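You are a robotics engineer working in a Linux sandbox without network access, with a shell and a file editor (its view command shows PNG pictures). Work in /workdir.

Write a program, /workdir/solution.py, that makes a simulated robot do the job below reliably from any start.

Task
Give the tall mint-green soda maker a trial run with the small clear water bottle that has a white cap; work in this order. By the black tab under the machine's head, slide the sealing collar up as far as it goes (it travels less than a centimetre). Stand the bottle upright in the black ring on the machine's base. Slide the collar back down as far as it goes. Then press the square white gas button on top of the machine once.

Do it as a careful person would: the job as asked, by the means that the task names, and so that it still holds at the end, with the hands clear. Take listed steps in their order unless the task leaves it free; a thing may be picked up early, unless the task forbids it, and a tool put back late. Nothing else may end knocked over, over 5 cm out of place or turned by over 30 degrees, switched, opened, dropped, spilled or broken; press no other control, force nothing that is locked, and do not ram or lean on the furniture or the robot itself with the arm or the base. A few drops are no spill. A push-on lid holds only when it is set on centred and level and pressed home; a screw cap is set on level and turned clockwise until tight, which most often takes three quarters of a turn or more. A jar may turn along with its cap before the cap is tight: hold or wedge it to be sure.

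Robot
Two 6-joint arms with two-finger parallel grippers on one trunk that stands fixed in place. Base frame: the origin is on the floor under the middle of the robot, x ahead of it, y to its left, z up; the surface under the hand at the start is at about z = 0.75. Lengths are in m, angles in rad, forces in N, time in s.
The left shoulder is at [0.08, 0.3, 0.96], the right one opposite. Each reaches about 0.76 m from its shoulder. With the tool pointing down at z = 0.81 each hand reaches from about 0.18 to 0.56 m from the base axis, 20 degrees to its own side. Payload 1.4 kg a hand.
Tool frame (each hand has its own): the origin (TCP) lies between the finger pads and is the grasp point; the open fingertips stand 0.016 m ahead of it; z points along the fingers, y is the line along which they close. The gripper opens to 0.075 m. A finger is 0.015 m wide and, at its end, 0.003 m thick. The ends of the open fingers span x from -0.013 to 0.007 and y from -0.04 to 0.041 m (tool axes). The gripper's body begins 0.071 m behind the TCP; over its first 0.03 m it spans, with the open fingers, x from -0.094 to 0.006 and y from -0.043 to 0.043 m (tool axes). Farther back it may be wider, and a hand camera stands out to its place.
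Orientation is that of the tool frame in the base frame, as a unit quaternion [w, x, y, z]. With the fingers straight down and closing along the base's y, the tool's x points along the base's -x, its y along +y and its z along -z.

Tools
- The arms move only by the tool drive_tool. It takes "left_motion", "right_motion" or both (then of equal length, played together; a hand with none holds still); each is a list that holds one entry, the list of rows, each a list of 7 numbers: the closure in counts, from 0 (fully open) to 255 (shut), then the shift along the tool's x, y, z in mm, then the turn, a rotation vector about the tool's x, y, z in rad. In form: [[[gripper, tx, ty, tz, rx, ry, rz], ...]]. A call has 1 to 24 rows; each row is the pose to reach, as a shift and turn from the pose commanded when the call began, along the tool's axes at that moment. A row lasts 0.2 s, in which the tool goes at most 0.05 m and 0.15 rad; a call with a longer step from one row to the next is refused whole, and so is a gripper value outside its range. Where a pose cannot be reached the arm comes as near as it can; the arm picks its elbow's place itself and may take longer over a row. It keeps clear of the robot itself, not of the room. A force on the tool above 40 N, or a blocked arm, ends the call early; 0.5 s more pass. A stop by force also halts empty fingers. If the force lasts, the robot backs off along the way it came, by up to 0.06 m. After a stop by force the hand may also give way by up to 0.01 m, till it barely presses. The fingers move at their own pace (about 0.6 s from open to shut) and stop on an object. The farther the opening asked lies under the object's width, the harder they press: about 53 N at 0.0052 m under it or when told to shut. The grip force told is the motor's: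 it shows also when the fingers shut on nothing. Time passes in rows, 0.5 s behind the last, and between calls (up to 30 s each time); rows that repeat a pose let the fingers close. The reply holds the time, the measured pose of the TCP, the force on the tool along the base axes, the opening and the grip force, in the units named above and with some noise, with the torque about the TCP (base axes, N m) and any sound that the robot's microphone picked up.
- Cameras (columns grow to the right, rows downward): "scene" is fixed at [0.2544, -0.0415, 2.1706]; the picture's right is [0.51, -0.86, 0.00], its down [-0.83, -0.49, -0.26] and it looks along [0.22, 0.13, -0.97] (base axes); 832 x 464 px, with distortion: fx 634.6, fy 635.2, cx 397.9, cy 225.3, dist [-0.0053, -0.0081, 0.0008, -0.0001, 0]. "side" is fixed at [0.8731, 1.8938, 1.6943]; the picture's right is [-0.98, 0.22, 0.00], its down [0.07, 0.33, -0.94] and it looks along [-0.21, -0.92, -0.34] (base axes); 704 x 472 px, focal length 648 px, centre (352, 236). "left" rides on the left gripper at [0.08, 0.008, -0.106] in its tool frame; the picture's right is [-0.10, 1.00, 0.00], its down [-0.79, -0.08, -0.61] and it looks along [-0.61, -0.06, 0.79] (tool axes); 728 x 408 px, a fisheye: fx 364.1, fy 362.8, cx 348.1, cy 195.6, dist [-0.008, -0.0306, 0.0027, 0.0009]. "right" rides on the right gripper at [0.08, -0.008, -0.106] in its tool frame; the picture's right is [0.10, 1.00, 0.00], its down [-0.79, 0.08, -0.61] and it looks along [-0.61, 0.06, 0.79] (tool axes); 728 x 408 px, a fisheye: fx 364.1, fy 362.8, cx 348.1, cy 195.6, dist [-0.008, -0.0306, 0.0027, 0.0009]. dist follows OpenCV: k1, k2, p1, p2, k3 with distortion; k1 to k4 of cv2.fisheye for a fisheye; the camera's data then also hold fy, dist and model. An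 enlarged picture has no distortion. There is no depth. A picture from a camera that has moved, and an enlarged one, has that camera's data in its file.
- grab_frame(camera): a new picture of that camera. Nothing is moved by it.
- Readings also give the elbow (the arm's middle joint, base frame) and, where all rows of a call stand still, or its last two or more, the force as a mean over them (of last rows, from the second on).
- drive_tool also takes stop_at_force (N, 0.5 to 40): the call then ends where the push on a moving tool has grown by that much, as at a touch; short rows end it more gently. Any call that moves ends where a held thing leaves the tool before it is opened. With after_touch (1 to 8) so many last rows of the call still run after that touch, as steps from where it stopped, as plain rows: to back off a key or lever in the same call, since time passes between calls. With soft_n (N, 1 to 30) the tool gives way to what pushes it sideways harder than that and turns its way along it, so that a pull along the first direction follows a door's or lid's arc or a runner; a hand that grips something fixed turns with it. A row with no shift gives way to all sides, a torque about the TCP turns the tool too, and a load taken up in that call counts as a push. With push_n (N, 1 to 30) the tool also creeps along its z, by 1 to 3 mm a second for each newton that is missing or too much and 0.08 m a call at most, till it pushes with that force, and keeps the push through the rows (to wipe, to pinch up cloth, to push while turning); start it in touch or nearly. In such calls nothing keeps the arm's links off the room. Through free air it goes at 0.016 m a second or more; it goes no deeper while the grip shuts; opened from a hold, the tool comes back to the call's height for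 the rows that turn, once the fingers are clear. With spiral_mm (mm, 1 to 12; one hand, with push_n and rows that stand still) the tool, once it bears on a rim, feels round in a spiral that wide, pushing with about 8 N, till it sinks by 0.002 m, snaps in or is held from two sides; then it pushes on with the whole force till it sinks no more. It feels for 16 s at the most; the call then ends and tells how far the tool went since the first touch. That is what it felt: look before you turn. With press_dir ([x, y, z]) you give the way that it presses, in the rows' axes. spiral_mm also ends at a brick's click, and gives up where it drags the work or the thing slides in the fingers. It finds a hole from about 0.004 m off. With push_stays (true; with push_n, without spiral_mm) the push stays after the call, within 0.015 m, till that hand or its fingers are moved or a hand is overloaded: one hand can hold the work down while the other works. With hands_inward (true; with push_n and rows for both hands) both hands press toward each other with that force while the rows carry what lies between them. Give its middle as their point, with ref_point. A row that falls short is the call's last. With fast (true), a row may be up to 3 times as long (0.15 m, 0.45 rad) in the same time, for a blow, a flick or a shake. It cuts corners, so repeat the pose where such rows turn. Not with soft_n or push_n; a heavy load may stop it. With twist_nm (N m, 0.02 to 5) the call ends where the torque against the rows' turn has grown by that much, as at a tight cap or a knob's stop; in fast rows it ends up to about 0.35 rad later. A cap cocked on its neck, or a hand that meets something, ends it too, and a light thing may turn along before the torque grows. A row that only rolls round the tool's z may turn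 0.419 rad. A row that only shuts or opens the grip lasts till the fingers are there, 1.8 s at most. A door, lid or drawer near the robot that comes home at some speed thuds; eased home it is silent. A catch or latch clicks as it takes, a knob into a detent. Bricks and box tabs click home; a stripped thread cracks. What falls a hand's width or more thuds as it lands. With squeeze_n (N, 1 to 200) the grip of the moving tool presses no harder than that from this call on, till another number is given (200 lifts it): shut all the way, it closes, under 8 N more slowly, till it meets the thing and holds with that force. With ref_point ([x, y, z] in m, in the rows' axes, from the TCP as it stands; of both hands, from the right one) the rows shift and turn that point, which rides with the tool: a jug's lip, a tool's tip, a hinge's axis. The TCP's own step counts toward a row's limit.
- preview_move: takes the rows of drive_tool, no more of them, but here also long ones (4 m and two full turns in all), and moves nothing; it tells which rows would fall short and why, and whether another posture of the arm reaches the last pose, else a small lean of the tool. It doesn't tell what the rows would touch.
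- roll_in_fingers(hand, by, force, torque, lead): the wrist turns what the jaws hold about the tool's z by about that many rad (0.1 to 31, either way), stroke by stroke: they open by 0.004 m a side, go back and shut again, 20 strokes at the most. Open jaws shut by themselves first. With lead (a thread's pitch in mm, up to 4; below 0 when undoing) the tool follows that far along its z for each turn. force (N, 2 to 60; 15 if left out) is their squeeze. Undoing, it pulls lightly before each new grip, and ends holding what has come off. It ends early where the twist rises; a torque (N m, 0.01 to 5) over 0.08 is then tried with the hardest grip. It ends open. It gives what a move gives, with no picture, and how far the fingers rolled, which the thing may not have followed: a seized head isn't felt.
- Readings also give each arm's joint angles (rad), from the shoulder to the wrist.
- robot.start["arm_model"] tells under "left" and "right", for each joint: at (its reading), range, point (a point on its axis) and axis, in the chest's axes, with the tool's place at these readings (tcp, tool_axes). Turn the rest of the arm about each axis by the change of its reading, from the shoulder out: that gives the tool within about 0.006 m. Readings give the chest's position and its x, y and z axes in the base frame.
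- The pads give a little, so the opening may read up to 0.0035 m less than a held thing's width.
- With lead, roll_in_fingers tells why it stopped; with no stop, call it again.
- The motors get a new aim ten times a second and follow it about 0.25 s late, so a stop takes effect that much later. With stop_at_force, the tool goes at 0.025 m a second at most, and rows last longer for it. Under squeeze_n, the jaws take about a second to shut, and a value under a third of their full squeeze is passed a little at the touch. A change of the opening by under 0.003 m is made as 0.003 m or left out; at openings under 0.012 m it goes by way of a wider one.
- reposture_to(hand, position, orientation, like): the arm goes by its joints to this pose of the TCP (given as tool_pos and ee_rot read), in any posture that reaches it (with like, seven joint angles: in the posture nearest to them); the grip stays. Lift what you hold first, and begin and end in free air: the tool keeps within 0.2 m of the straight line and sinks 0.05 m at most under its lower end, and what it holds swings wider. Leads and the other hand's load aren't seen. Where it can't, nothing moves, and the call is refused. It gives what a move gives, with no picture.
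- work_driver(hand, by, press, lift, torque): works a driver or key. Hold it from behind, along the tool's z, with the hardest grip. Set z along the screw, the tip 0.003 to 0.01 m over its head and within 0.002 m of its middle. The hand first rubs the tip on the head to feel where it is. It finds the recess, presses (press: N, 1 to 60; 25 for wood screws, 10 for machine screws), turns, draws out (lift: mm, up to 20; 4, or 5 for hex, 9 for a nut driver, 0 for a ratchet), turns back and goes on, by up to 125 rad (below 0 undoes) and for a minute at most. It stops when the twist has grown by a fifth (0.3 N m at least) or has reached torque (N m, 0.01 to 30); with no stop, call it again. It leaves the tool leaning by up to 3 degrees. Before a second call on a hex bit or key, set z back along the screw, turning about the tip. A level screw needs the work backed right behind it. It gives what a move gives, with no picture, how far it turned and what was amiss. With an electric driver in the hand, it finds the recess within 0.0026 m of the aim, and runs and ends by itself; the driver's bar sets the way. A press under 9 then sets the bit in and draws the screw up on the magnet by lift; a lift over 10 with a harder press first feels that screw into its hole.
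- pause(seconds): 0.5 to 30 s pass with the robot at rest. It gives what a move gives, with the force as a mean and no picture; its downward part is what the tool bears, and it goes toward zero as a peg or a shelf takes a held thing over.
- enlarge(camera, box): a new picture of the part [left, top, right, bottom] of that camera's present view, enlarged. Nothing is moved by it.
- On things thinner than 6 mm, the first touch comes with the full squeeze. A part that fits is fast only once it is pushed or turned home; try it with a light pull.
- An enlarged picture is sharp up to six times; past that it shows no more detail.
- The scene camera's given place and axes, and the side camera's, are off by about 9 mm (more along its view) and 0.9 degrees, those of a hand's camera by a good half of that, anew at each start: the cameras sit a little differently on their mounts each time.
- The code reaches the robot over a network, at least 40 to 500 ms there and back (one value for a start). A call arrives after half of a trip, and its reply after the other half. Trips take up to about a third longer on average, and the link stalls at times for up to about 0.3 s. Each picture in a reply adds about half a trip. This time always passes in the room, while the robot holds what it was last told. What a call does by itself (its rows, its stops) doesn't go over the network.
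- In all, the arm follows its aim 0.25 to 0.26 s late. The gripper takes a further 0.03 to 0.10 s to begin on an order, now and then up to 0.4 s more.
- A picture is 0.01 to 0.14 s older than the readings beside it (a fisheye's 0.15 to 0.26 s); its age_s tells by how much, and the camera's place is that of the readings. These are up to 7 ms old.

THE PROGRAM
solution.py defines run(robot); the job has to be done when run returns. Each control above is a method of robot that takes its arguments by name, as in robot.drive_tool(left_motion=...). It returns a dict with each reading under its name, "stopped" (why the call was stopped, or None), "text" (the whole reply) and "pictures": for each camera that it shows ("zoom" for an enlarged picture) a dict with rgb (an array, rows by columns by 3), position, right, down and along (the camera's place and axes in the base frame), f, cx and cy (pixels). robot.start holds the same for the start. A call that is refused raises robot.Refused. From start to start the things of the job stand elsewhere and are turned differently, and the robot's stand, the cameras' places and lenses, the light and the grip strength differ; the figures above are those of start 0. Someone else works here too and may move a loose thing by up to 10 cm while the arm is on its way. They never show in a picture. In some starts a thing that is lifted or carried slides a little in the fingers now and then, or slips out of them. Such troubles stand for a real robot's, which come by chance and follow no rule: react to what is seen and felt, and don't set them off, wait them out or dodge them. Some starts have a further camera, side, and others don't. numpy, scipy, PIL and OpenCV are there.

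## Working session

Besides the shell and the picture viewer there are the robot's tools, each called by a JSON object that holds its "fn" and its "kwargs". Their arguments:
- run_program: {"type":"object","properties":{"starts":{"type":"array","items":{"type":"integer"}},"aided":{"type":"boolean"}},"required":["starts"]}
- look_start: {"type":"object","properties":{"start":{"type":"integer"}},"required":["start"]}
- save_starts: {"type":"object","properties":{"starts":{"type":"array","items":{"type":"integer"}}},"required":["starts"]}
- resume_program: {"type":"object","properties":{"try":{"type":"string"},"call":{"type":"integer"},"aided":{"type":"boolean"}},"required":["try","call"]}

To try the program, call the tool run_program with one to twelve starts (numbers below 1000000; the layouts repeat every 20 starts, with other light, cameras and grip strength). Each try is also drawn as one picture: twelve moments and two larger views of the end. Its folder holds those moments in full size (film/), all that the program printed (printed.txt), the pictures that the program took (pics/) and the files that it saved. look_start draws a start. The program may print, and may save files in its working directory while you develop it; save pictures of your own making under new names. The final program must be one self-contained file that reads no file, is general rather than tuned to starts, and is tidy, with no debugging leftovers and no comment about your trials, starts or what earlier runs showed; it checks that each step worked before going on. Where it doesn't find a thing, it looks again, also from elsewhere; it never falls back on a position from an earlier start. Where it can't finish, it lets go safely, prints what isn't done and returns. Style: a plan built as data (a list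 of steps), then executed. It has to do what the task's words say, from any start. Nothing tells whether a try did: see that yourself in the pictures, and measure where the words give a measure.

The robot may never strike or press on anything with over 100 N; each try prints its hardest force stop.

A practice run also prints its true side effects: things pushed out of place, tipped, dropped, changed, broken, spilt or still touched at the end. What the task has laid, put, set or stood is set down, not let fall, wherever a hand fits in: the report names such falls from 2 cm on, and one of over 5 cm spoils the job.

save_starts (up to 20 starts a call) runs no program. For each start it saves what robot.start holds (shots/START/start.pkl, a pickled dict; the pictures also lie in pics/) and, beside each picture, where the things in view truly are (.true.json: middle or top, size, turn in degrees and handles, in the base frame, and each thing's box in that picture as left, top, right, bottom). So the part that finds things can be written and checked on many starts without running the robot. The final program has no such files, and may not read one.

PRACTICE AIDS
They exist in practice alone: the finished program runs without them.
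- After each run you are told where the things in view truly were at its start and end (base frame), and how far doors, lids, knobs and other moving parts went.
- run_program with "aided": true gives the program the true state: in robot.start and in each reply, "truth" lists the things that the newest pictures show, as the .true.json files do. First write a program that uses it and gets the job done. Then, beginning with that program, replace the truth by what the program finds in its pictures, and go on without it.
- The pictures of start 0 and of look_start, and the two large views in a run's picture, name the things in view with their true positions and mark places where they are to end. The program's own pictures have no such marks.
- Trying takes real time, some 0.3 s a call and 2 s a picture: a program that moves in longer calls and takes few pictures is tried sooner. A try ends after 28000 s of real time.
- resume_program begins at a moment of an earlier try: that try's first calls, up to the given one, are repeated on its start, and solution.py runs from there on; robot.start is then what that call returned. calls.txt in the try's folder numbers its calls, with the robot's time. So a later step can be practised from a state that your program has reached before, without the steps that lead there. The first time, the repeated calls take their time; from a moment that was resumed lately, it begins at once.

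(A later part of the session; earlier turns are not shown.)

{"fn": "run_program", "kwargs": {"starts": [0], "aided": true}}

```text
start 0: the program ran to its end; ended at 3 s after 11 calls; force stops 0; side effects: none; picture: runs/002_start0/film.png
truly, at the start (base frame, m): soda maker sealing collar middle [0.586, 0.13, 1.002], slid to 0.0075 (shut 0.0, open 0.008); spring water bottle middle [0.606, -0.01, 0.85], turned -125.0 degrees; soda maker stand top [0.6, 0.13, 0.764], turned -90.0 degrees; soda maker gas button middle [0.61, 0.13, 1.088], slid to -0.0 (shut 0.0, open 0.004); red napkin middle [0.45, -0.35, 0.752], its own corners [[0.526, -0.427, 0.751], [0.527, -0.42, 0.752], [0.521, -0.422, 0.753], [0.52, -0.423, 0.754]], 26% lying open; red napkin middle [0.449, 0.551, 0.75], its own corners [[0.605, 0.393, 0.751], [0.607, 0.694, 0.755], [0.303, 0.703, 0.751], [0.301, 0.401, 0.751]], 100% lying open; soda maker middle [0.65, 0.13, 0.922], turned -90.0 degrees; chewable vitamin tablet middle [0.72, 0.372, 0.757], turned 90.0 degrees; chewable vitamin tablet middle [0.72, 0.4, 0.757], turned 90.0 degrees; little tablet dish middle [0.72, 0.4, 0.756], turned 90.0 degrees; chewable vitamin tablet middle [0.72, 0.428, 0.757], turned 90.0 degrees; sunday pill box lid middle [0.713, 0.536, 0.778], turned to -0.0 degrees (shut 0.0, open 110.0); saturday pill box lid middle [0.713, 0.574, 0.778], turned to -0.0 degrees (shut 0.0, open 110.0)
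truly, at the end (base frame, m): soda maker sealing collar middle [0.586, 0.13, 1.002], slid to 0.0075 (shut 0.0, open 0.008); spring water bottle middle [0.606, -0.01, 0.85], turned -125.0 degrees; soda maker stand top [0.6, 0.13, 0.764], turned -90.0 degrees; soda maker gas button middle [0.61, 0.13, 1.088], slid to -0.0 (shut 0.0, open 0.004); red napkin middle [0.45, -0.35, 0.752], its own corners [[0.526, -0.427, 0.751], [0.527, -0.42, 0.752], [0.521, -0.422, 0.753], [0.52, -0.423, 0.754]], 26% lying open; red napkin middle [0.449, 0.551, 0.75], its own corners [[0.605, 0.393, 0.751], [0.607, 0.694, 0.755], [0.303, 0.703, 0.751], [0.301, 0.401, 0.751]], 100% lying open; soda maker middle [0.65, 0.13, 0.922], turned -90.0 degrees; chewable vitamin tablet middle [0.72, 0.372, 0.757], turned 90.0 degrees; chewable vitamin tablet middle [0.72, 0.4, 0.757], turned 90.0 degrees; little tablet dish middle [0.72, 0.4, 0.756], turned 90.0 degrees; chewable vitamin tablet middle [0.72, 0.428, 0.757], turned 90.0 degrees; sunday pill box lid middle [0.713, 0.536, 0.778], turned to -0.0 degrees (shut 0.0, open 110.0); saturday pill box lid middle [0.713, 0.574, 0.778], turned to -0.0 degrees (shut 0.0, open 110.0)
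truly, parts that move: soda maker sealing collar slides from 0 (shut) to 8 (open) mm: 7.5 at the start, 7.5 to 7.5 on the way, 7.5 at the end; soda maker gas button slides from 0 (shut) to 4 (open) mm: -0 at the start, -0 to -0 on the way, -0 at the end; sunday pill box lid turns from 0 (shut) to 110 (open) degrees: -0 at the start, -0 to -0 on the way, -0 at the end; saturday pill box lid turns from 0 (shut) to 110 (open) degrees: -0 at the start, -0 to -0 on the way, -0 at the end
ray([ 0.2198,  0.1309, -0.9667]), 'f': 1897.7, 'cx': 352.7, 'cy': 345.0, 'age_s': 0.04, 'rgb': (461, 832, 3)} ['zoom']
scene {'position': array([ 0.2544, -0.0415,  2.1706]), 'right': array([ 0.5117, -0.8592,  0.    ]), 'down': array([-0.8306, -0.4947, -0.2558]), 'along': array([ 0.2198,  0.1309, -0.9667]), 'f': 3799.3, 'cx': 343.6, 'cy': 444.5, 'age_s': 0.049, 'rgb': (461, 832, 3)} ['zoom']
scene {'position': array([ 0.2544, -0.0415,  2.1706]), 'right': array([ 0.5117, -0.8592,  0.    ]), 'down': array([-0.8306, -0.4947, -0.2558]), 'along': array([ 0.2198,  0.1309, -0.9667]), 'f': 3797.6, 'cx': 340.5, 'cy': 265.1, 'age_s': 0.068, 'rgb': (461, 832, 3)} ['zoom']
scene {'position': array([ 0.2544, -0.0415,  2.1706]), 'right': array([ 0.5117, -0.8592,  0.    ]), 'down': array([-0.8306, -0.4947, -0.2558]), 'along': array([ 0.2198,  0.1309, -0.9667]), 'f': 3179.4, 'cx': 59.4, 'cy': 162.0, 'age_s': 0.067, 'rgb': (461, 832, 3)} ['zoom']
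5.01 times; it has an f, cx and cy of its own
time_s: 2.7
left_tool_pos: [0.3962, 0.3003, 0.8848]
left_ee_rot: [-0.001, 0.0, 1.0, -0.004]
left_contact_force: [0.9, 0.2, 0.5]
left_ft_torque: [0.02, 0.0, 0.05]
left_finger_gap: 0.0751
left_gripper_force: 0.0
left_joint angles: [-0.003, 0.466, 0.0, 1.628, 1.049, 1.564, -0.003]
left_elbow: [0.1992, 0.3, 1.1962]
right_tool_pos: [0.3918, -0.3007, 0.9181]
right_ee_rot: [-0.016, 0.0, 1.0, 0.004]
right_contact_force: [0.6, 0.1, -2.0]
right_ft_torque: [-0.01, -0.11, 0.03]
right_finger_gap: 0.0751
right_gripper_force: 0.1
right_joint angles: [-0.005, 0.447, 0.0, 1.527, 1.199, 1.562, -0.005]
right_elbow: [0.194, -0.301, 1.1981]
right joints allow a turn about the tool's z of: [2.094, -2.094]
chest position: [-0.0001, -0.0, 0.96]
chest axes: [[1.0, 0.0, 0.0], [0.0, 1.0, 0.0], [0.0, 0.0, 1.0]] [] ['stopped', 'text', 'time_s', 'left_tool_pos', 'left_ee_rot', 'left_contact_force', 'left_ft_torque', 'left_finger_gap', 'left_gripper_force', 'left_joint angles', 'left_elbow', 'right_tool_pos', 'right_ee_rot', 'right_contact_force', 'right_ft_torque', 'right_finger_gap', 'right_gripper_force', 'right_joint angles', 'right_elbow', "right joints allow a turn about the tool's z of", 'chest position', 'chest axes', 'truth', 'pictures']
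right hand would fall short: row 2 (row 2: the arm is stretched; short by 0.322 m and 0.803 rad; no clear posture reaches the last pose from here) ['stopped', 'text', 'right hand would fall short', 'truth', 'pictures']
taken ['stopped', 'text', 'taken', 'truth', 'pictures']
```

```bash
cd /workdir; ls runs/002_start0 runs/002_start0/pics; cat runs/002_start0/calls.txt | cut -c1-200; python3 -c "
import cv2,glob,numpy as np
fs=sorted(glob.glob('runs/002_start0/pics/*zoom*.png'))
ims=[cv2.imread(f) for f in fs]
print([i.shape for i in ims])
for n,part in enumerate((ims[:4],ims[4:])):
    part=[cv2.resize(i,part[0].shape[1::-1]) for i in part]
    cv2.imwrite(f'v/z{n}.png',np.vstack([np.hstack(part[:2]),np.hstack(part[2:])]))
"
```

```text
runs/002_start0:
calls.txt
film
film.png
pics
printed.txt
solution.py

runs/002_start0/pics:
000_left.json
000_left.png
000_right.json
000_right.png
000_scene.json
000_scene.png
000_side.json
000_side.png
001_zoom.json
001_zoom.png
002_zoom.json
002_zoom.png
003_zoom.json
003_zoom.png
004_zoom.json
004_zoom.png
005_zoom.json
005_zoom.png
006_zoom.json
006_zoom.png
007_zoom.json
007_zoom.png
008_zoom.json
008_zoom.png
011_right.json
011_right.png
1 0.1 s enlarge
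2 0.3 s enlarge
3 0.5 s enlarge
4 0.7 s enlarge
5 0.9 s enlarge
6 1.1 s enlarge
7 1.4 s enlarge
8 1.6 s enlarge
9 2.7 s drive_tool
10 2.8 s preview_move
11 2.9 s grab_frame
[(472, 704, 3), (472, 704, 3), (472, 704, 3), (472, 704, 3), (461, 832, 3), (461, 832, 3), (461, 832, 3), (461, 832, 3)]
```

View /workdir/v/z0.png

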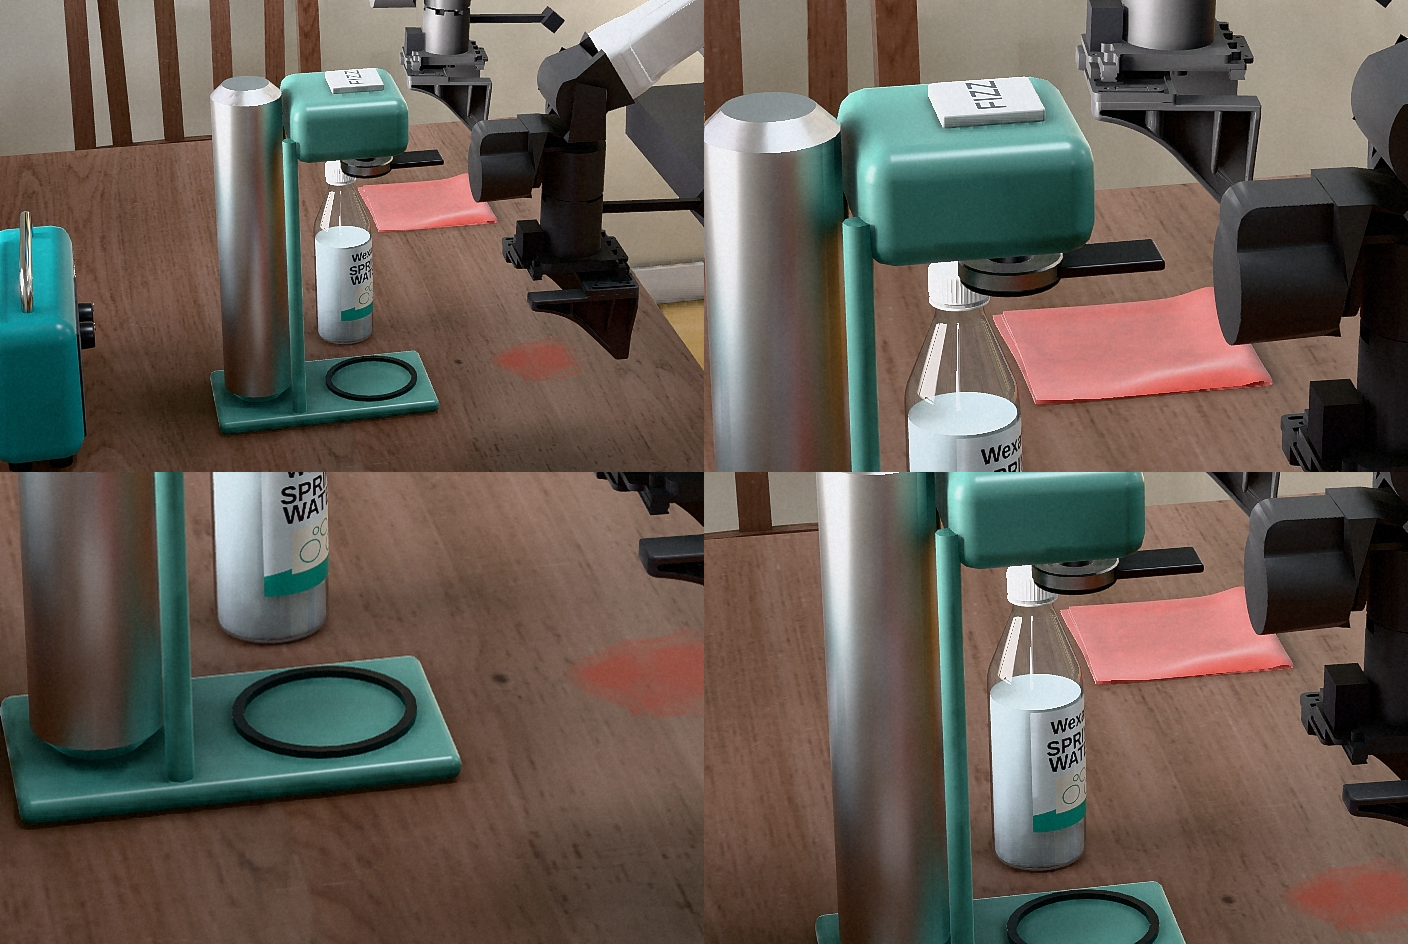

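View /workdir/v/z1.png

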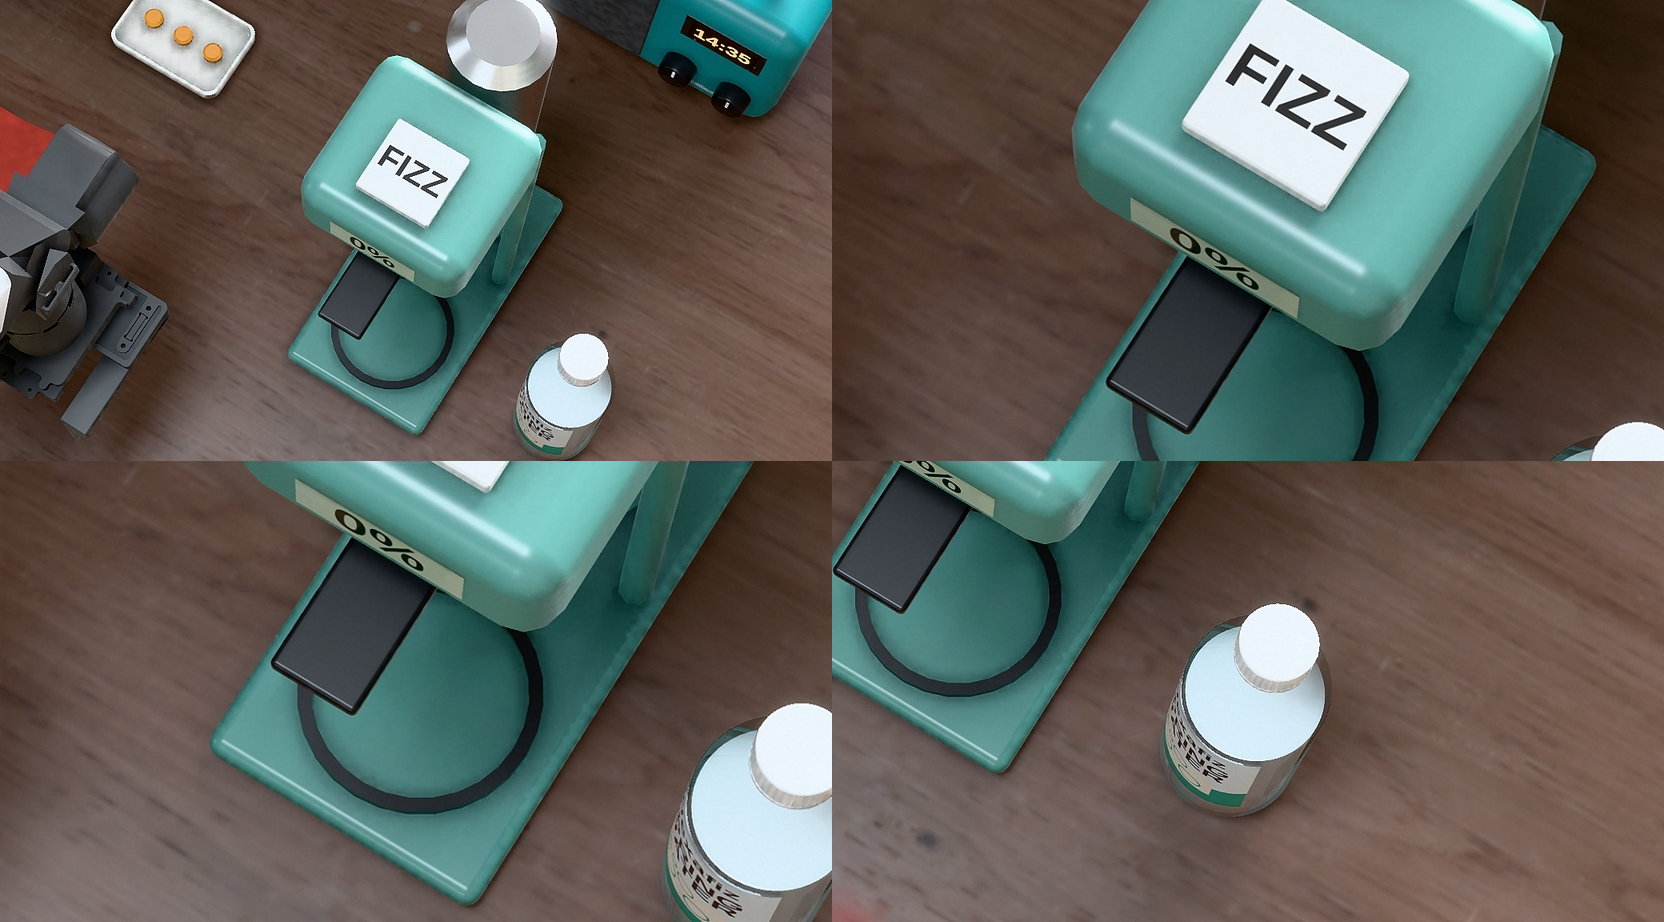

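```bash
cd /workdir; mkdir -p dev; cat > dev/kin.py <<'EOF'
import numpy as np, pickle
from scipy.spatial.transform import Rotation as Rot
from scipy.optimize import least_squares
def facing(heading, pitch, roll=0.0):
    z = np.array([np.cos(pitch)*np.cos(heading), np.cos(pitch)*np.sin(heading), -np.sin(pitch)])
    y = np.array([-np.sin(heading), np.cos(heading), 0.0])
    return np.column_stack([np.cross(y, z), y, z]) @ Rot.from_rotvec([0,0,roll]).as_matrix()
def rod(a,t):
    K=np.array([[0,-a[2],a[1]],[a[2],0,-a[0]],[-a[1],a[0],0]])
    return np.eye(3)+np.sin(t)*K+(1-np.cos(t))*K@K
class Kin:
    def __init__(s, m):
        idx=[0,1,3,4,5,6]
        s.at=np.array(m['at'])[idx]; s.rng=np.array(m['range'])[idx]
        s.pt=np.array(m['point'])[idx]+[0,0,0.96]; s.ax=np.array(m['axis'])[idx]
        s.ax/=np.linalg.norm(s.ax,axis=1)[:,None]
        s.tcp=np.array(m['tcp'])+[0,0,0.96]; s.R=np.array(m['tool_axes']).T
    def fk(s,q,full=False):
        R=np.eye(3); t=np.zeros(3); pts=[];axs=[]
        for i in range(6):
            pts.append(R@s.pt[i]+t); axs.append(R@s.ax[i])
            Q=rod(s.ax[i],q[i]-s.at[i]); t=t+R@(s.pt[i]-Q@s.pt[i]); R=R@Q
        if full: return R@s.tcp+t,R@s.R,np.array(pts),np.array(axs)
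        return R@s.tcp+t,R@s.R
    def ik(s,p,R,q0=None):
        q=np.array(s.at if q0 is None else q0)
        for it in range(100):
            P,Q,pts,axs=s.fk(q,True)
            e=np.r_[p-P,0.2*Rot.from_matrix(R@Q.T).as_rotvec()]
            if np.linalg.norm(e)<1e-5: break
            J=np.vstack([np.cross(axs,P-pts).T,0.2*axs.T])
            d=np.linalg.solve(J.T@J+1e-4*np.eye(6),J.T@e)
            d*=min(1,0.3/np.abs(d).max())
            q=np.clip(q+d,s.rng[:,0],s.rng[:,1])
        return q,np.linalg.norm(e)
    def margin(s,q): return np.minimum(q-s.rng[:,0],s.rng[:,1]-q).min()
s0=pickle.load(open('/workdir/shots/0/start.pkl','rb'))
L=Kin(s0['arm_model']['left']); Rk=Kin(s0['arm_model']['right'])
D=np.radians
EOF
cat > dev/reach.py <<'EOF'
from kin import *
np.set_printoptions(precision=2,suppress=True,linewidth=200)
for th in (10,15,20,25):
  print('pitch',th,' rows: radial distance; cols: yaw offset 0,15,30,45,60')
  for r in (0.25,0.3,0.35,0.4,0.45,0.5,0.7,0.74,0.76,0.78):
    out=[]
    for ph in (0,15,30,45,60):
        q,e=Rk.ik(np.array([0.06+r,-0.3,0.84]),facing(D(ph),D(th)))
        out.append('%5.2f'%Rk.margin(q) if e<1e-3 else '  -- ')
    print('  ',r,' '.join(out))
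print('button')
for p in ([0.66,0.08,1.11],[0.56,0.03,1.11],[0.56,0.13,1.11]):
  h=np.arctan2(p[1]-0.3,p[0]-0.06)
  for th in (20,30,40,50,60):
    q,e=L.ik(np.array(p),facing(h,D(th))); print(p,th,q,round(e,4))
print('tab')
for p in ([0.58,0.08,1.0],[0.42,0.03,1.0],[0.42,0.13,1.0]):
  for h in (0,-25):
   for th in (0,20):
    q,e=L.ik(np.array(p),facing(D(h),D(th))); print(p,h,th,q,round(e,4))
EOF
cd dev; python3 reach.py
```

```text
pitch 10  rows: radial distance; cols: yaw offset 0,15,30,45,60
   0.25   --    --    --   0.13   -- 
   0.3   --    --    --   0.21  0.14
   0.35   --    --    --   0.36  0.15
   0.4   --    --   0.13  0.42  0.18
   0.45  0.08  0.13  0.26  0.47  0.21
   0.5  0.23  0.27  0.39  0.50  0.24
   0.7  0.88  0.88  0.80  0.52   -- 
   0.74  0.72  0.67   --    --    -- 
   0.76  0.46   --    --    --    -- 
   0.78   --    --    --    --    -- 
pitch 15  rows: radial distance; cols: yaw offset 0,15,30,45,60
   0.25   --    --    --   0.16  0.08
   0.3   --    --   0.06  0.25  0.23
   0.35   --   0.04  0.24  0.41  0.24
   0.4  0.14  0.19  0.37  0.47  0.26
   0.45  0.28  0.33  0.48  0.51  0.29
   0.5  0.42  0.46  0.59  0.55  0.31
   0.7  0.92  0.89  0.80  0.21   -- 
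   0.74  0.71  0.60   --    --    -- 
   0.76   --    --    --    --    -- 
   0.78   --    --    --    --    -- 
pitch 20  rows: radial distance; cols: yaw offset 0,15,30,45,60
   0.25   --    --    --   0.19  0.27
   0.3   --    --   0.09  0.30  0.32
   0.35  0.14  0.17  0.28  0.45  0.33
   0.4  0.34  0.37  0.47  0.54  0.35
   0.45  0.48  0.53  0.68  0.57  0.37
   0.5  0.60  0.64  0.79  0.60  0.39
   0.7  0.92  0.89  0.79   --    -- 
   0.74  0.53  0.30   --    --    -- 
   0.76   --    --    --    --    -- 
   0.78   --    --    --    --    -- 
pitch 25  rows: radial distance; cols: yaw offset 0,15,30,45,60
   0.25   --    --    --   0.22  0.40
   0.3   --   0.03  0.15  0.34  0.41
   0.35  0.19  0.22  0.33  0.50  0.42
   0.4  0.39  0.42  0.52  0.61  0.44
   0.45  0.60  0.63  0.73  0.64  0.46
   0.5  0.78  0.83  0.92  0.66  0.47
   0.7  0.89  0.86  0.61   --    -- 
   0.74   --    --    --    --    -- 
   0.76   --    --    --    --    -- 
   0.78   --    --    --    --    -- 
button
[0.66, 0.08, 1.11] 20 [0.35 0.68 0.86 0.38 1.57 0.  ] 0.0
[0.66, 0.08, 1.11] 30 [0.35 0.86 0.43 0.78 1.57 0.  ] 0.0122
[0.66, 0.08, 1.11] 40 [0.35 0.85 0.43 0.91 1.57 0.  ] 0.043
[0.66, 0.08, 1.11] 50 [0.35 0.85 0.43 1.04 1.57 0.  ] 0.0742
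[0.66, 0.08, 1.11] 60 [0.35 0.85 0.43 1.16 1.57 0.  ] 0.1056
[0.56, 0.03, 1.11] 20 [0.5  0.33 1.38 0.2  1.57 0.  ] 0.0
[0.56, 0.03, 1.11] 30 [0.5  0.48 1.04 0.58 1.57 0.  ] 0.0
[0.56, 0.03, 1.11] 40 [0.5  0.86 0.24 1.16 1.57 0.  ] 0.0012
[0.56, 0.03, 1.11] 50 [0.5  0.76 0.45 1.16 1.57 0.  ] 0.0327
[0.56, 0.03, 1.11] 60 [ 0.5   0.78  0.43  1.3   1.57 -0.  ] 0.0647
[0.56, 0.13, 1.11] 20 [0.33 0.17 1.58 0.16 1.57 0.  ] 0.0
[0.56, 0.13, 1.11] 30 [0.33 0.29 1.3  0.5  1.57 0.  ] 0.0
[0.56, 0.13, 1.11] 40 [0.33 0.48 0.9  0.88 1.57 0.  ] 0.0
[0.56, 0.13, 1.11] 50 [0.33 0.72 0.43 1.27 1.57 0.  ] 0.0114
[0.56, 0.13, 1.11] 60 [ 0.33  0.74  0.43  1.38  1.57 -0.  ] 0.0422
tab
[0.58, 0.08, 1.0] 0 0 [ 0.56  0.47  1.98 -0.88  2.13  0.  ] 0.0
[0.58, 0.08, 1.0] 0 20 [ 0.53  0.42  1.68 -0.14  2.06  0.2 ] 0.0
[0.58, 0.08, 1.0] -25 0 [ 0.39  0.42  2.07 -0.91  1.52  0.  ] 0.0
[0.58, 0.08, 1.0] -25 20 [ 0.39  0.37  1.77 -0.22  1.53 -0.02] 0.0
[0.42, 0.03, 1.0] 0 0 [ 0.95  0.21  2.36 -1.    2.52  0.  ] 0.0
[0.42, 0.03, 1.0] 0 20 [ 0.89  0.1   2.06 -0.07  2.39  0.4 ] 0.0
[0.42, 0.03, 1.0] -25 0 [ 0.76  0.07  2.53 -1.03  1.9   0.  ] 0.0
[0.42, 0.03, 1.0] -25 20 [ 0.74 -0.03  2.25 -0.28  1.85  0.11] 0.0
[0.42, 0.13, 1.0] 0 0 [ 0.72 -0.05  2.65 -1.03  2.29  0.  ] 0.0
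[0.42, 0.13, 1.0] 0 20 [ 0.66 -0.17  2.35 -0.18  2.19  0.26] 0.0
[0.42, 0.13, 1.0] -25 0 [ 0.44 -0.16  2.75 -1.02  1.58  0.  ] 0.0
[0.42, 0.13, 1.0] -25 20 [ 0.44 -0.26  2.44 -0.26  1.58  0.  ] 0.0
```

```bash
cd /workdir; cat > dev/lib0.py <<'EOF'
import numpy as np, pickle
from scipy.spatial.transform import Rotation as Rot
D = np.radians
np.set_printoptions(precision=4, suppress=True, linewidth=200)
LOG = []
def facing(heading, pitch, roll=0.0):
    z = np.array([np.cos(pitch)*np.cos(heading), np.cos(pitch)*np.sin(heading), -np.sin(pitch)])
    y = np.array([-np.sin(heading), np.cos(heading), 0.0])
    return np.column_stack([np.cross(y, z), y, z]) @ Rot.from_rotvec([0,0,roll]).as_matrix()
def logv(R): return Rot.from_matrix(R).as_rotvec()
def expv(v): return Rot.from_rotvec(v).as_matrix()
class Arm:
    def __init__(s, robot, side):
        s.robot, s.side = robot, side
        s.read(robot.start); s.cp, s.cR = s.p.copy(), s.R.copy(); s.grip = 0
    def read(s, r):
        s.r = r
        s.p = np.array(r[s.side+'_tool_pos']); q = r[s.side+'_ee_rot']
        s.R = Rot.from_quat([q[1],q[2],q[3],q[0]]).as_matrix()
        s.F = np.array(r[s.side+'_contact_force']); s.gap = r[s.side+'_finger_gap']; s.q=np.array(r[s.side+'_joint angles'])
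    def go(s, p=None, R=None, grip=None, step=0.035, turn=0.11, hold=0, tag='', **kw):
        p = s.cp if p is None else np.array(p, float); R = s.cR if R is None else R
        if grip is not None: s.grip = grip
        n = int(max(1, np.ceil(max(np.linalg.norm(p-s.cp)/step, np.linalg.norm(logv(s.cR.T@R))/turn))))
        p0, R0 = s.cp, s.cR; w = logv(R0.T@R)
        poses = [(p0+(p-p0)*k/n, R0@expv(w*k/n)) for k in range(1,n+1)] + [(p,R)]*hold
        for i in range(0,len(poses),24):
            part = poses[i:i+24]
            rows = [[s.grip]+[float(x) for x in np.r_[s.cR.T@(a-s.cp)*1000, logv(s.cR.T@b)]] for a,b in part]
            r = s.robot.drive_tool(**{s.side+'_motion':[rows]}, **kw)
            s.read(r); s.cp, s.cR = part[-1]
            if r['stopped']:
                print('   stopped', r['stopped']); s.cp, s.cR = s.p.copy(), s.R.copy(); break
        extra=[l for l in r['text'].split('\n') if not l.startswith(('left_','right_','chest','time_s','left joints','right joints'))]
        print(f"{s.side[0]} {tag} t={r['time_s']} p={s.p} err={(s.p-p)*1000} rot={np.degrees(logv(s.R@R.T)).round(1)} F={s.F} gap={s.gap} gf={r[s.side+'_gripper_force']}", extra or '')
        return r
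    def pic(s, tag='', cam=None):
        cam = cam or s.side
        r = s.robot.grab_frame(camera=cam)
        LOG.append(dict(tag=tag, cam=cam, pic=r['pictures'][cam], read={k:v for k,v in s.r.items() if k not in('pictures','text','truth')}, truth=r.get('truth')))
        return r['pictures'][cam]
def zoomto(robot, cam, X, k, tag=''):
    p = robot.start['pictures'][cam]; H, W = p['rgb'].shape[:2]
    d = np.asarray(X) - p['position']; z = d @ p['along']
    u = np.array([p['cx'] + p['f'] * (d @ p['right']) / z, p['cy'] + p['f'] * (d @ p['down']) / z])
    w, h = W / k / 2, H / k / 2
    r = robot.enlarge(camera=cam, box=[int(u[0] - w), int(u[1] - h), int(u[0] + w), int(u[1] + h)])
    LOG.append(dict(tag=tag, cam=cam+'zoom', pic=r['pictures']['zoom'], truth=r.get('truth')))
    return r
def save(): pickle.dump(LOG, open('log.pkl','wb'))
def hd(h): return np.array([np.cos(h), np.sin(h), 0])
EOF
cat > dev/e1.py <<'EOF'
def run(robot):
    T = {t['name']: t for t in robot.start['truth']}
    c = np.array(T['soda maker stand']['top']); b = np.array(T['spring water bottle']['centre'])
    L, R = Arm(robot,'left'), Arm(robot,'right')
    def at(base, h, back, z): 
        p = base - hd(D(h))*back; p[2]=z; return p
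    for h,th,back,z in ((-25,50,0.24,1.0),(-25,35,0.2,0.92),(-25,20,0.2,0.98),(-10,20,0.15,0.99),(-60,30,0.16,0.97),(-60,60,0.15,0.9)):
        L.go(at(c,h,back,z), facing(D(h),D(th)), hold=2, tag=str((h,th))); L.pic()
    L.go(at(c,-25,0.24,1.0), facing(D(-25),D(50)), grip=255, hold=4); L.pic('closed')
    h=np.degrees(np.arctan2(b[1]+0.3,b[0]-0.06))
    for th,back,z in ((60,0.16,0.95),(35,0.14,0.88),(15,0.10,0.86)):
        R.go(at(b,h,back,z), facing(D(h),D(th)), hold=2, tag=str((h,th))); R.pic()
    zoomto(robot,'side',R.p-hd(D(h))*0.06,5); zoomto(robot,'scene',R.p,5); zoomto(robot,'side',L.p,4)
    save()
EOF
cat dev/lib0.py dev/e1.py > solution.py
cat > dev/mont.py <<'EOF'
import sys,pickle,cv2,numpy as np
def mont(ims,out,cols=2,size=None):
    size=size or ims[0].shape[1::-1]
    ims=[cv2.resize(i,size,interpolation=cv2.INTER_AREA) for i in ims]
    while len(ims)%cols: ims.append(ims[0]*0)
    cv2.imwrite(out,np.vstack([np.hstack(ims[k:k+cols]) for k in range(0,len(ims),cols)])[:,:,::-1])
if __name__=='__main__':
    Lg=pickle.load(open(sys.argv[1]+'/log.pkl','rb'))
    idx=[int(a) for a in sys.argv[2:]] or range(len(Lg))
    ims=[]
    for i in idx:
        e=Lg[i]; im=e['pic']['rgb']
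        if e['cam'] in('left','right'): im=im[::-1,::-1]
        im=np.ascontiguousarray(im); cv2.putText(im,f"{i} {e['tag']}",(5,20),0,0.6,(255,255,0),2); ims.append(im)
    mont(ims,'/workdir/v/m.png',size=(728,408))
EOF
```

```text
(no output)
```

{"fn": "run_program", "kwargs": {"starts": [0], "aided": true}}

```text
start 0: the program ran to its end; ended at 24 s after 23 calls; force stops 0; side effects: none; picture: runs/003_start0/film.png
truly, at the start (base frame, m): soda maker sealing collar middle [0.586, 0.13, 1.002], slid to 0.0075 (shut 0.0, open 0.008); spring water bottle middle [0.606, -0.01, 0.85], turned -125.0 degrees; soda maker stand top [0.6, 0.13, 0.764], turned -90.0 degrees; soda maker gas button middle [0.61, 0.13, 1.088], slid to -0.0 (shut 0.0, open 0.004); red napkin middle [0.45, -0.35, 0.752], its own corners [[0.526, -0.427, 0.751], [0.527, -0.42, 0.752], [0.521, -0.422, 0.753], [0.52, -0.423, 0.754]], 26% lying open; red napkin middle [0.449, 0.551, 0.75], its own corners [[0.605, 0.393, 0.751], [0.607, 0.694, 0.755], [0.303, 0.703, 0.751], [0.301, 0.401, 0.751]], 100% lying open; soda maker middle [0.65, 0.13, 0.922], turned -90.0 degrees; chewable vitamin tablet middle [0.72, 0.372, 0.757], turned 90.0 degrees; chewable vitamin tablet middle [0.72, 0.4, 0.757], turned 90.0 degrees; little tablet dish middle [0.72, 0.4, 0.756], turned 90.0 degrees; chewable vitamin tablet middle [0.72, 0.428, 0.757], turned 90.0 degrees; sunday pill box lid middle [0.713, 0.536, 0.778], turned to -0.0 degrees (shut 0.0, open 110.0); saturday pill box lid middle [0.713, 0.574, 0.778], turned to -0.0 degrees (shut 0.0, open 110.0)
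truly, at the end (base frame, m): soda maker sealing collar middle [0.586, 0.13, 1.002], slid to 0.0075 (shut 0.0, open 0.008); spring water bottle middle [0.606, -0.01, 0.85], turned -125.0 degrees; soda maker stand top [0.6, 0.13, 0.764], turned -90.0 degrees; soda maker gas button middle [0.61, 0.13, 1.088], slid to -0.0 (shut 0.0, open 0.004); soda maker middle [0.65, 0.13, 0.922], turned -90.0 degrees; red napkin middle [0.45, -0.35, 0.752], its own corners [[0.526, -0.427, 0.751], [0.527, -0.42, 0.752], [0.521, -0.422, 0.753], [0.52, -0.423, 0.754]], 26% lying open; radio tuning knob middle [0.881, 0.001, 0.806], turned to 0.0 degrees (shut 0.0, open 270.0); radio volume knob middle [0.881, 0.048, 0.806], turned to 0.0 degrees (shut 0.0, open 270.0); red napkin middle [0.449, 0.551, 0.75], its own corners [[0.605, 0.393, 0.751], [0.607, 0.694, 0.755], [0.303, 0.703, 0.751], [0.301, 0.401, 0.751]], 100% lying open; chewable vitamin tablet middle [0.72, 0.372, 0.757], turned 90.0 degrees; chewable vitamin tablet middle [0.72, 0.4, 0.757], turned 90.0 degrees
truly, parts that move: soda maker sealing collar slides from 0 (shut) to 8 (open) mm: 7.5 at the start, 7.5 to 7.5 on the way, 7.5 at the end; soda maker gas button slides from 0 (shut) to 4 (open) mm: -0 at the start, -0 to -0 on the way, -0 at the end; sunday pill box lid turns from 0 (shut) to 110 (open) degrees: -0 at the start, -0 to -0 on the way, -0 at the end; saturday pill box lid turns from 0 (shut) to 110 (open) degrees: -0 at the start, -0 to -0 on the way, -0 at the end; friday pill box lid turns from 0 (shut) to 110 (open) degrees: -0 at the start, -0 to -0 on the way, -0 at the end; radio volume knob turns from 0 (shut) to 270 (open) degrees: 0 at the start, 0 to 0 on the way, 0 at the end; radio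 tuning knob turns from 0 (shut) to 270 (open) degrees: 0 at the start, 0 to 0 on the way, 0 at the end
l (-25, 50) t=2.6 p=[0.3827 0.2329 0.9989] err=[ 0.2139  1.4716 -1.1   ] rot=[0.2 0.2 0.6] F=[3.  0.5 2.9] gap=0.0751 gf=0.1 
l (-25, 35) t=4.5 p=[0.4197 0.2161 0.9225] err=[0.9616 1.5763 2.5   ] rot=[ 0.3 -0.5  0.5] F=[0.1 0.3 1.1] gap=0.0751 gf=0.0 
l (-25, 20) t=6.3 p=[0.419  0.2124 0.9794] err=[ 0.2616 -2.1237 -0.6   ] rot=[ 0.6  0.3 -0.1] F=[ 3.6 -1.1  1.1] gap=0.0751 gf=0.1 
l (-10, 20) t=8.2 p=[0.4497 0.157  0.987 ] err=[-2.5788  0.9528 -3.    ] rot=[ 0.2  0.4 -0.4] F=[-2.3  2.9 -0.5] gap=0.0751 gf=0.1 
l (-60, 30) t=11.2 p=[0.5194 0.2673 0.9702] err=[-0.6    -1.2641  0.2   ] rot=[0.5 0.1 0.2] F=[-4.3 -3.  -0.9] gap=0.0751 gf=0.0 
l (-60, 60) t=13.4 p=[0.5251 0.2617 0.9025] err=[0.1    1.7962 2.5   ] rot=[-0.3 -0.5  0.1] F=[-7.2  0.5 -1.4] gap=0.0751 gf=0.1 
l  t=16.3 p=[0.3876 0.2333 1.0017] err=[5.1139 1.8716 1.7   ] rot=[ 0.1 -0.8 -0.4] F=[2.4 1.4 0.9] gap=0.0 gf=37.5 
r (np.float64(27.974359150612017), 60) t=18.9 p=[ 0.4621 -0.0858  0.9537] err=[-2.5948 -0.7478  3.7   ] rot=[ 0.4  0.  -0.3] F=[-4.6 -2.1 -0.2] gap=0.0751 gf=0.1 
r (np.float64(27.974359150612017), 35) t=21.0 p=[ 0.4861 -0.0735  0.8889] err=[3.7421 2.1707 8.9   ] rot=[ 0.9 -0.7 -0.2] F=[ 1.2 -0.7  1.9] gap=0.0751 gf=0.1 
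r (np.float64(27.974359150612017), 15) t=23.0 p=[ 0.5203 -0.0556  0.8653] err=[2.6158 1.3076 5.3   ] rot=[ 0.3 -0.  -0. ] F=[0.8 0.2 0.9] gap=0.0751 gf=0.0
```

```bash
cd /workdir; ls runs/003_start0; python3 dev/mont.py runs/003_start0 0 1 2 3 4 5; cp v/m.png v/m1.png; python3 dev/mont.py runs/003_start0 6 7 8 9 10 11
```

```text
calls.txt
film
film.png
log.pkl
pics
printed.txt
solution.py
```

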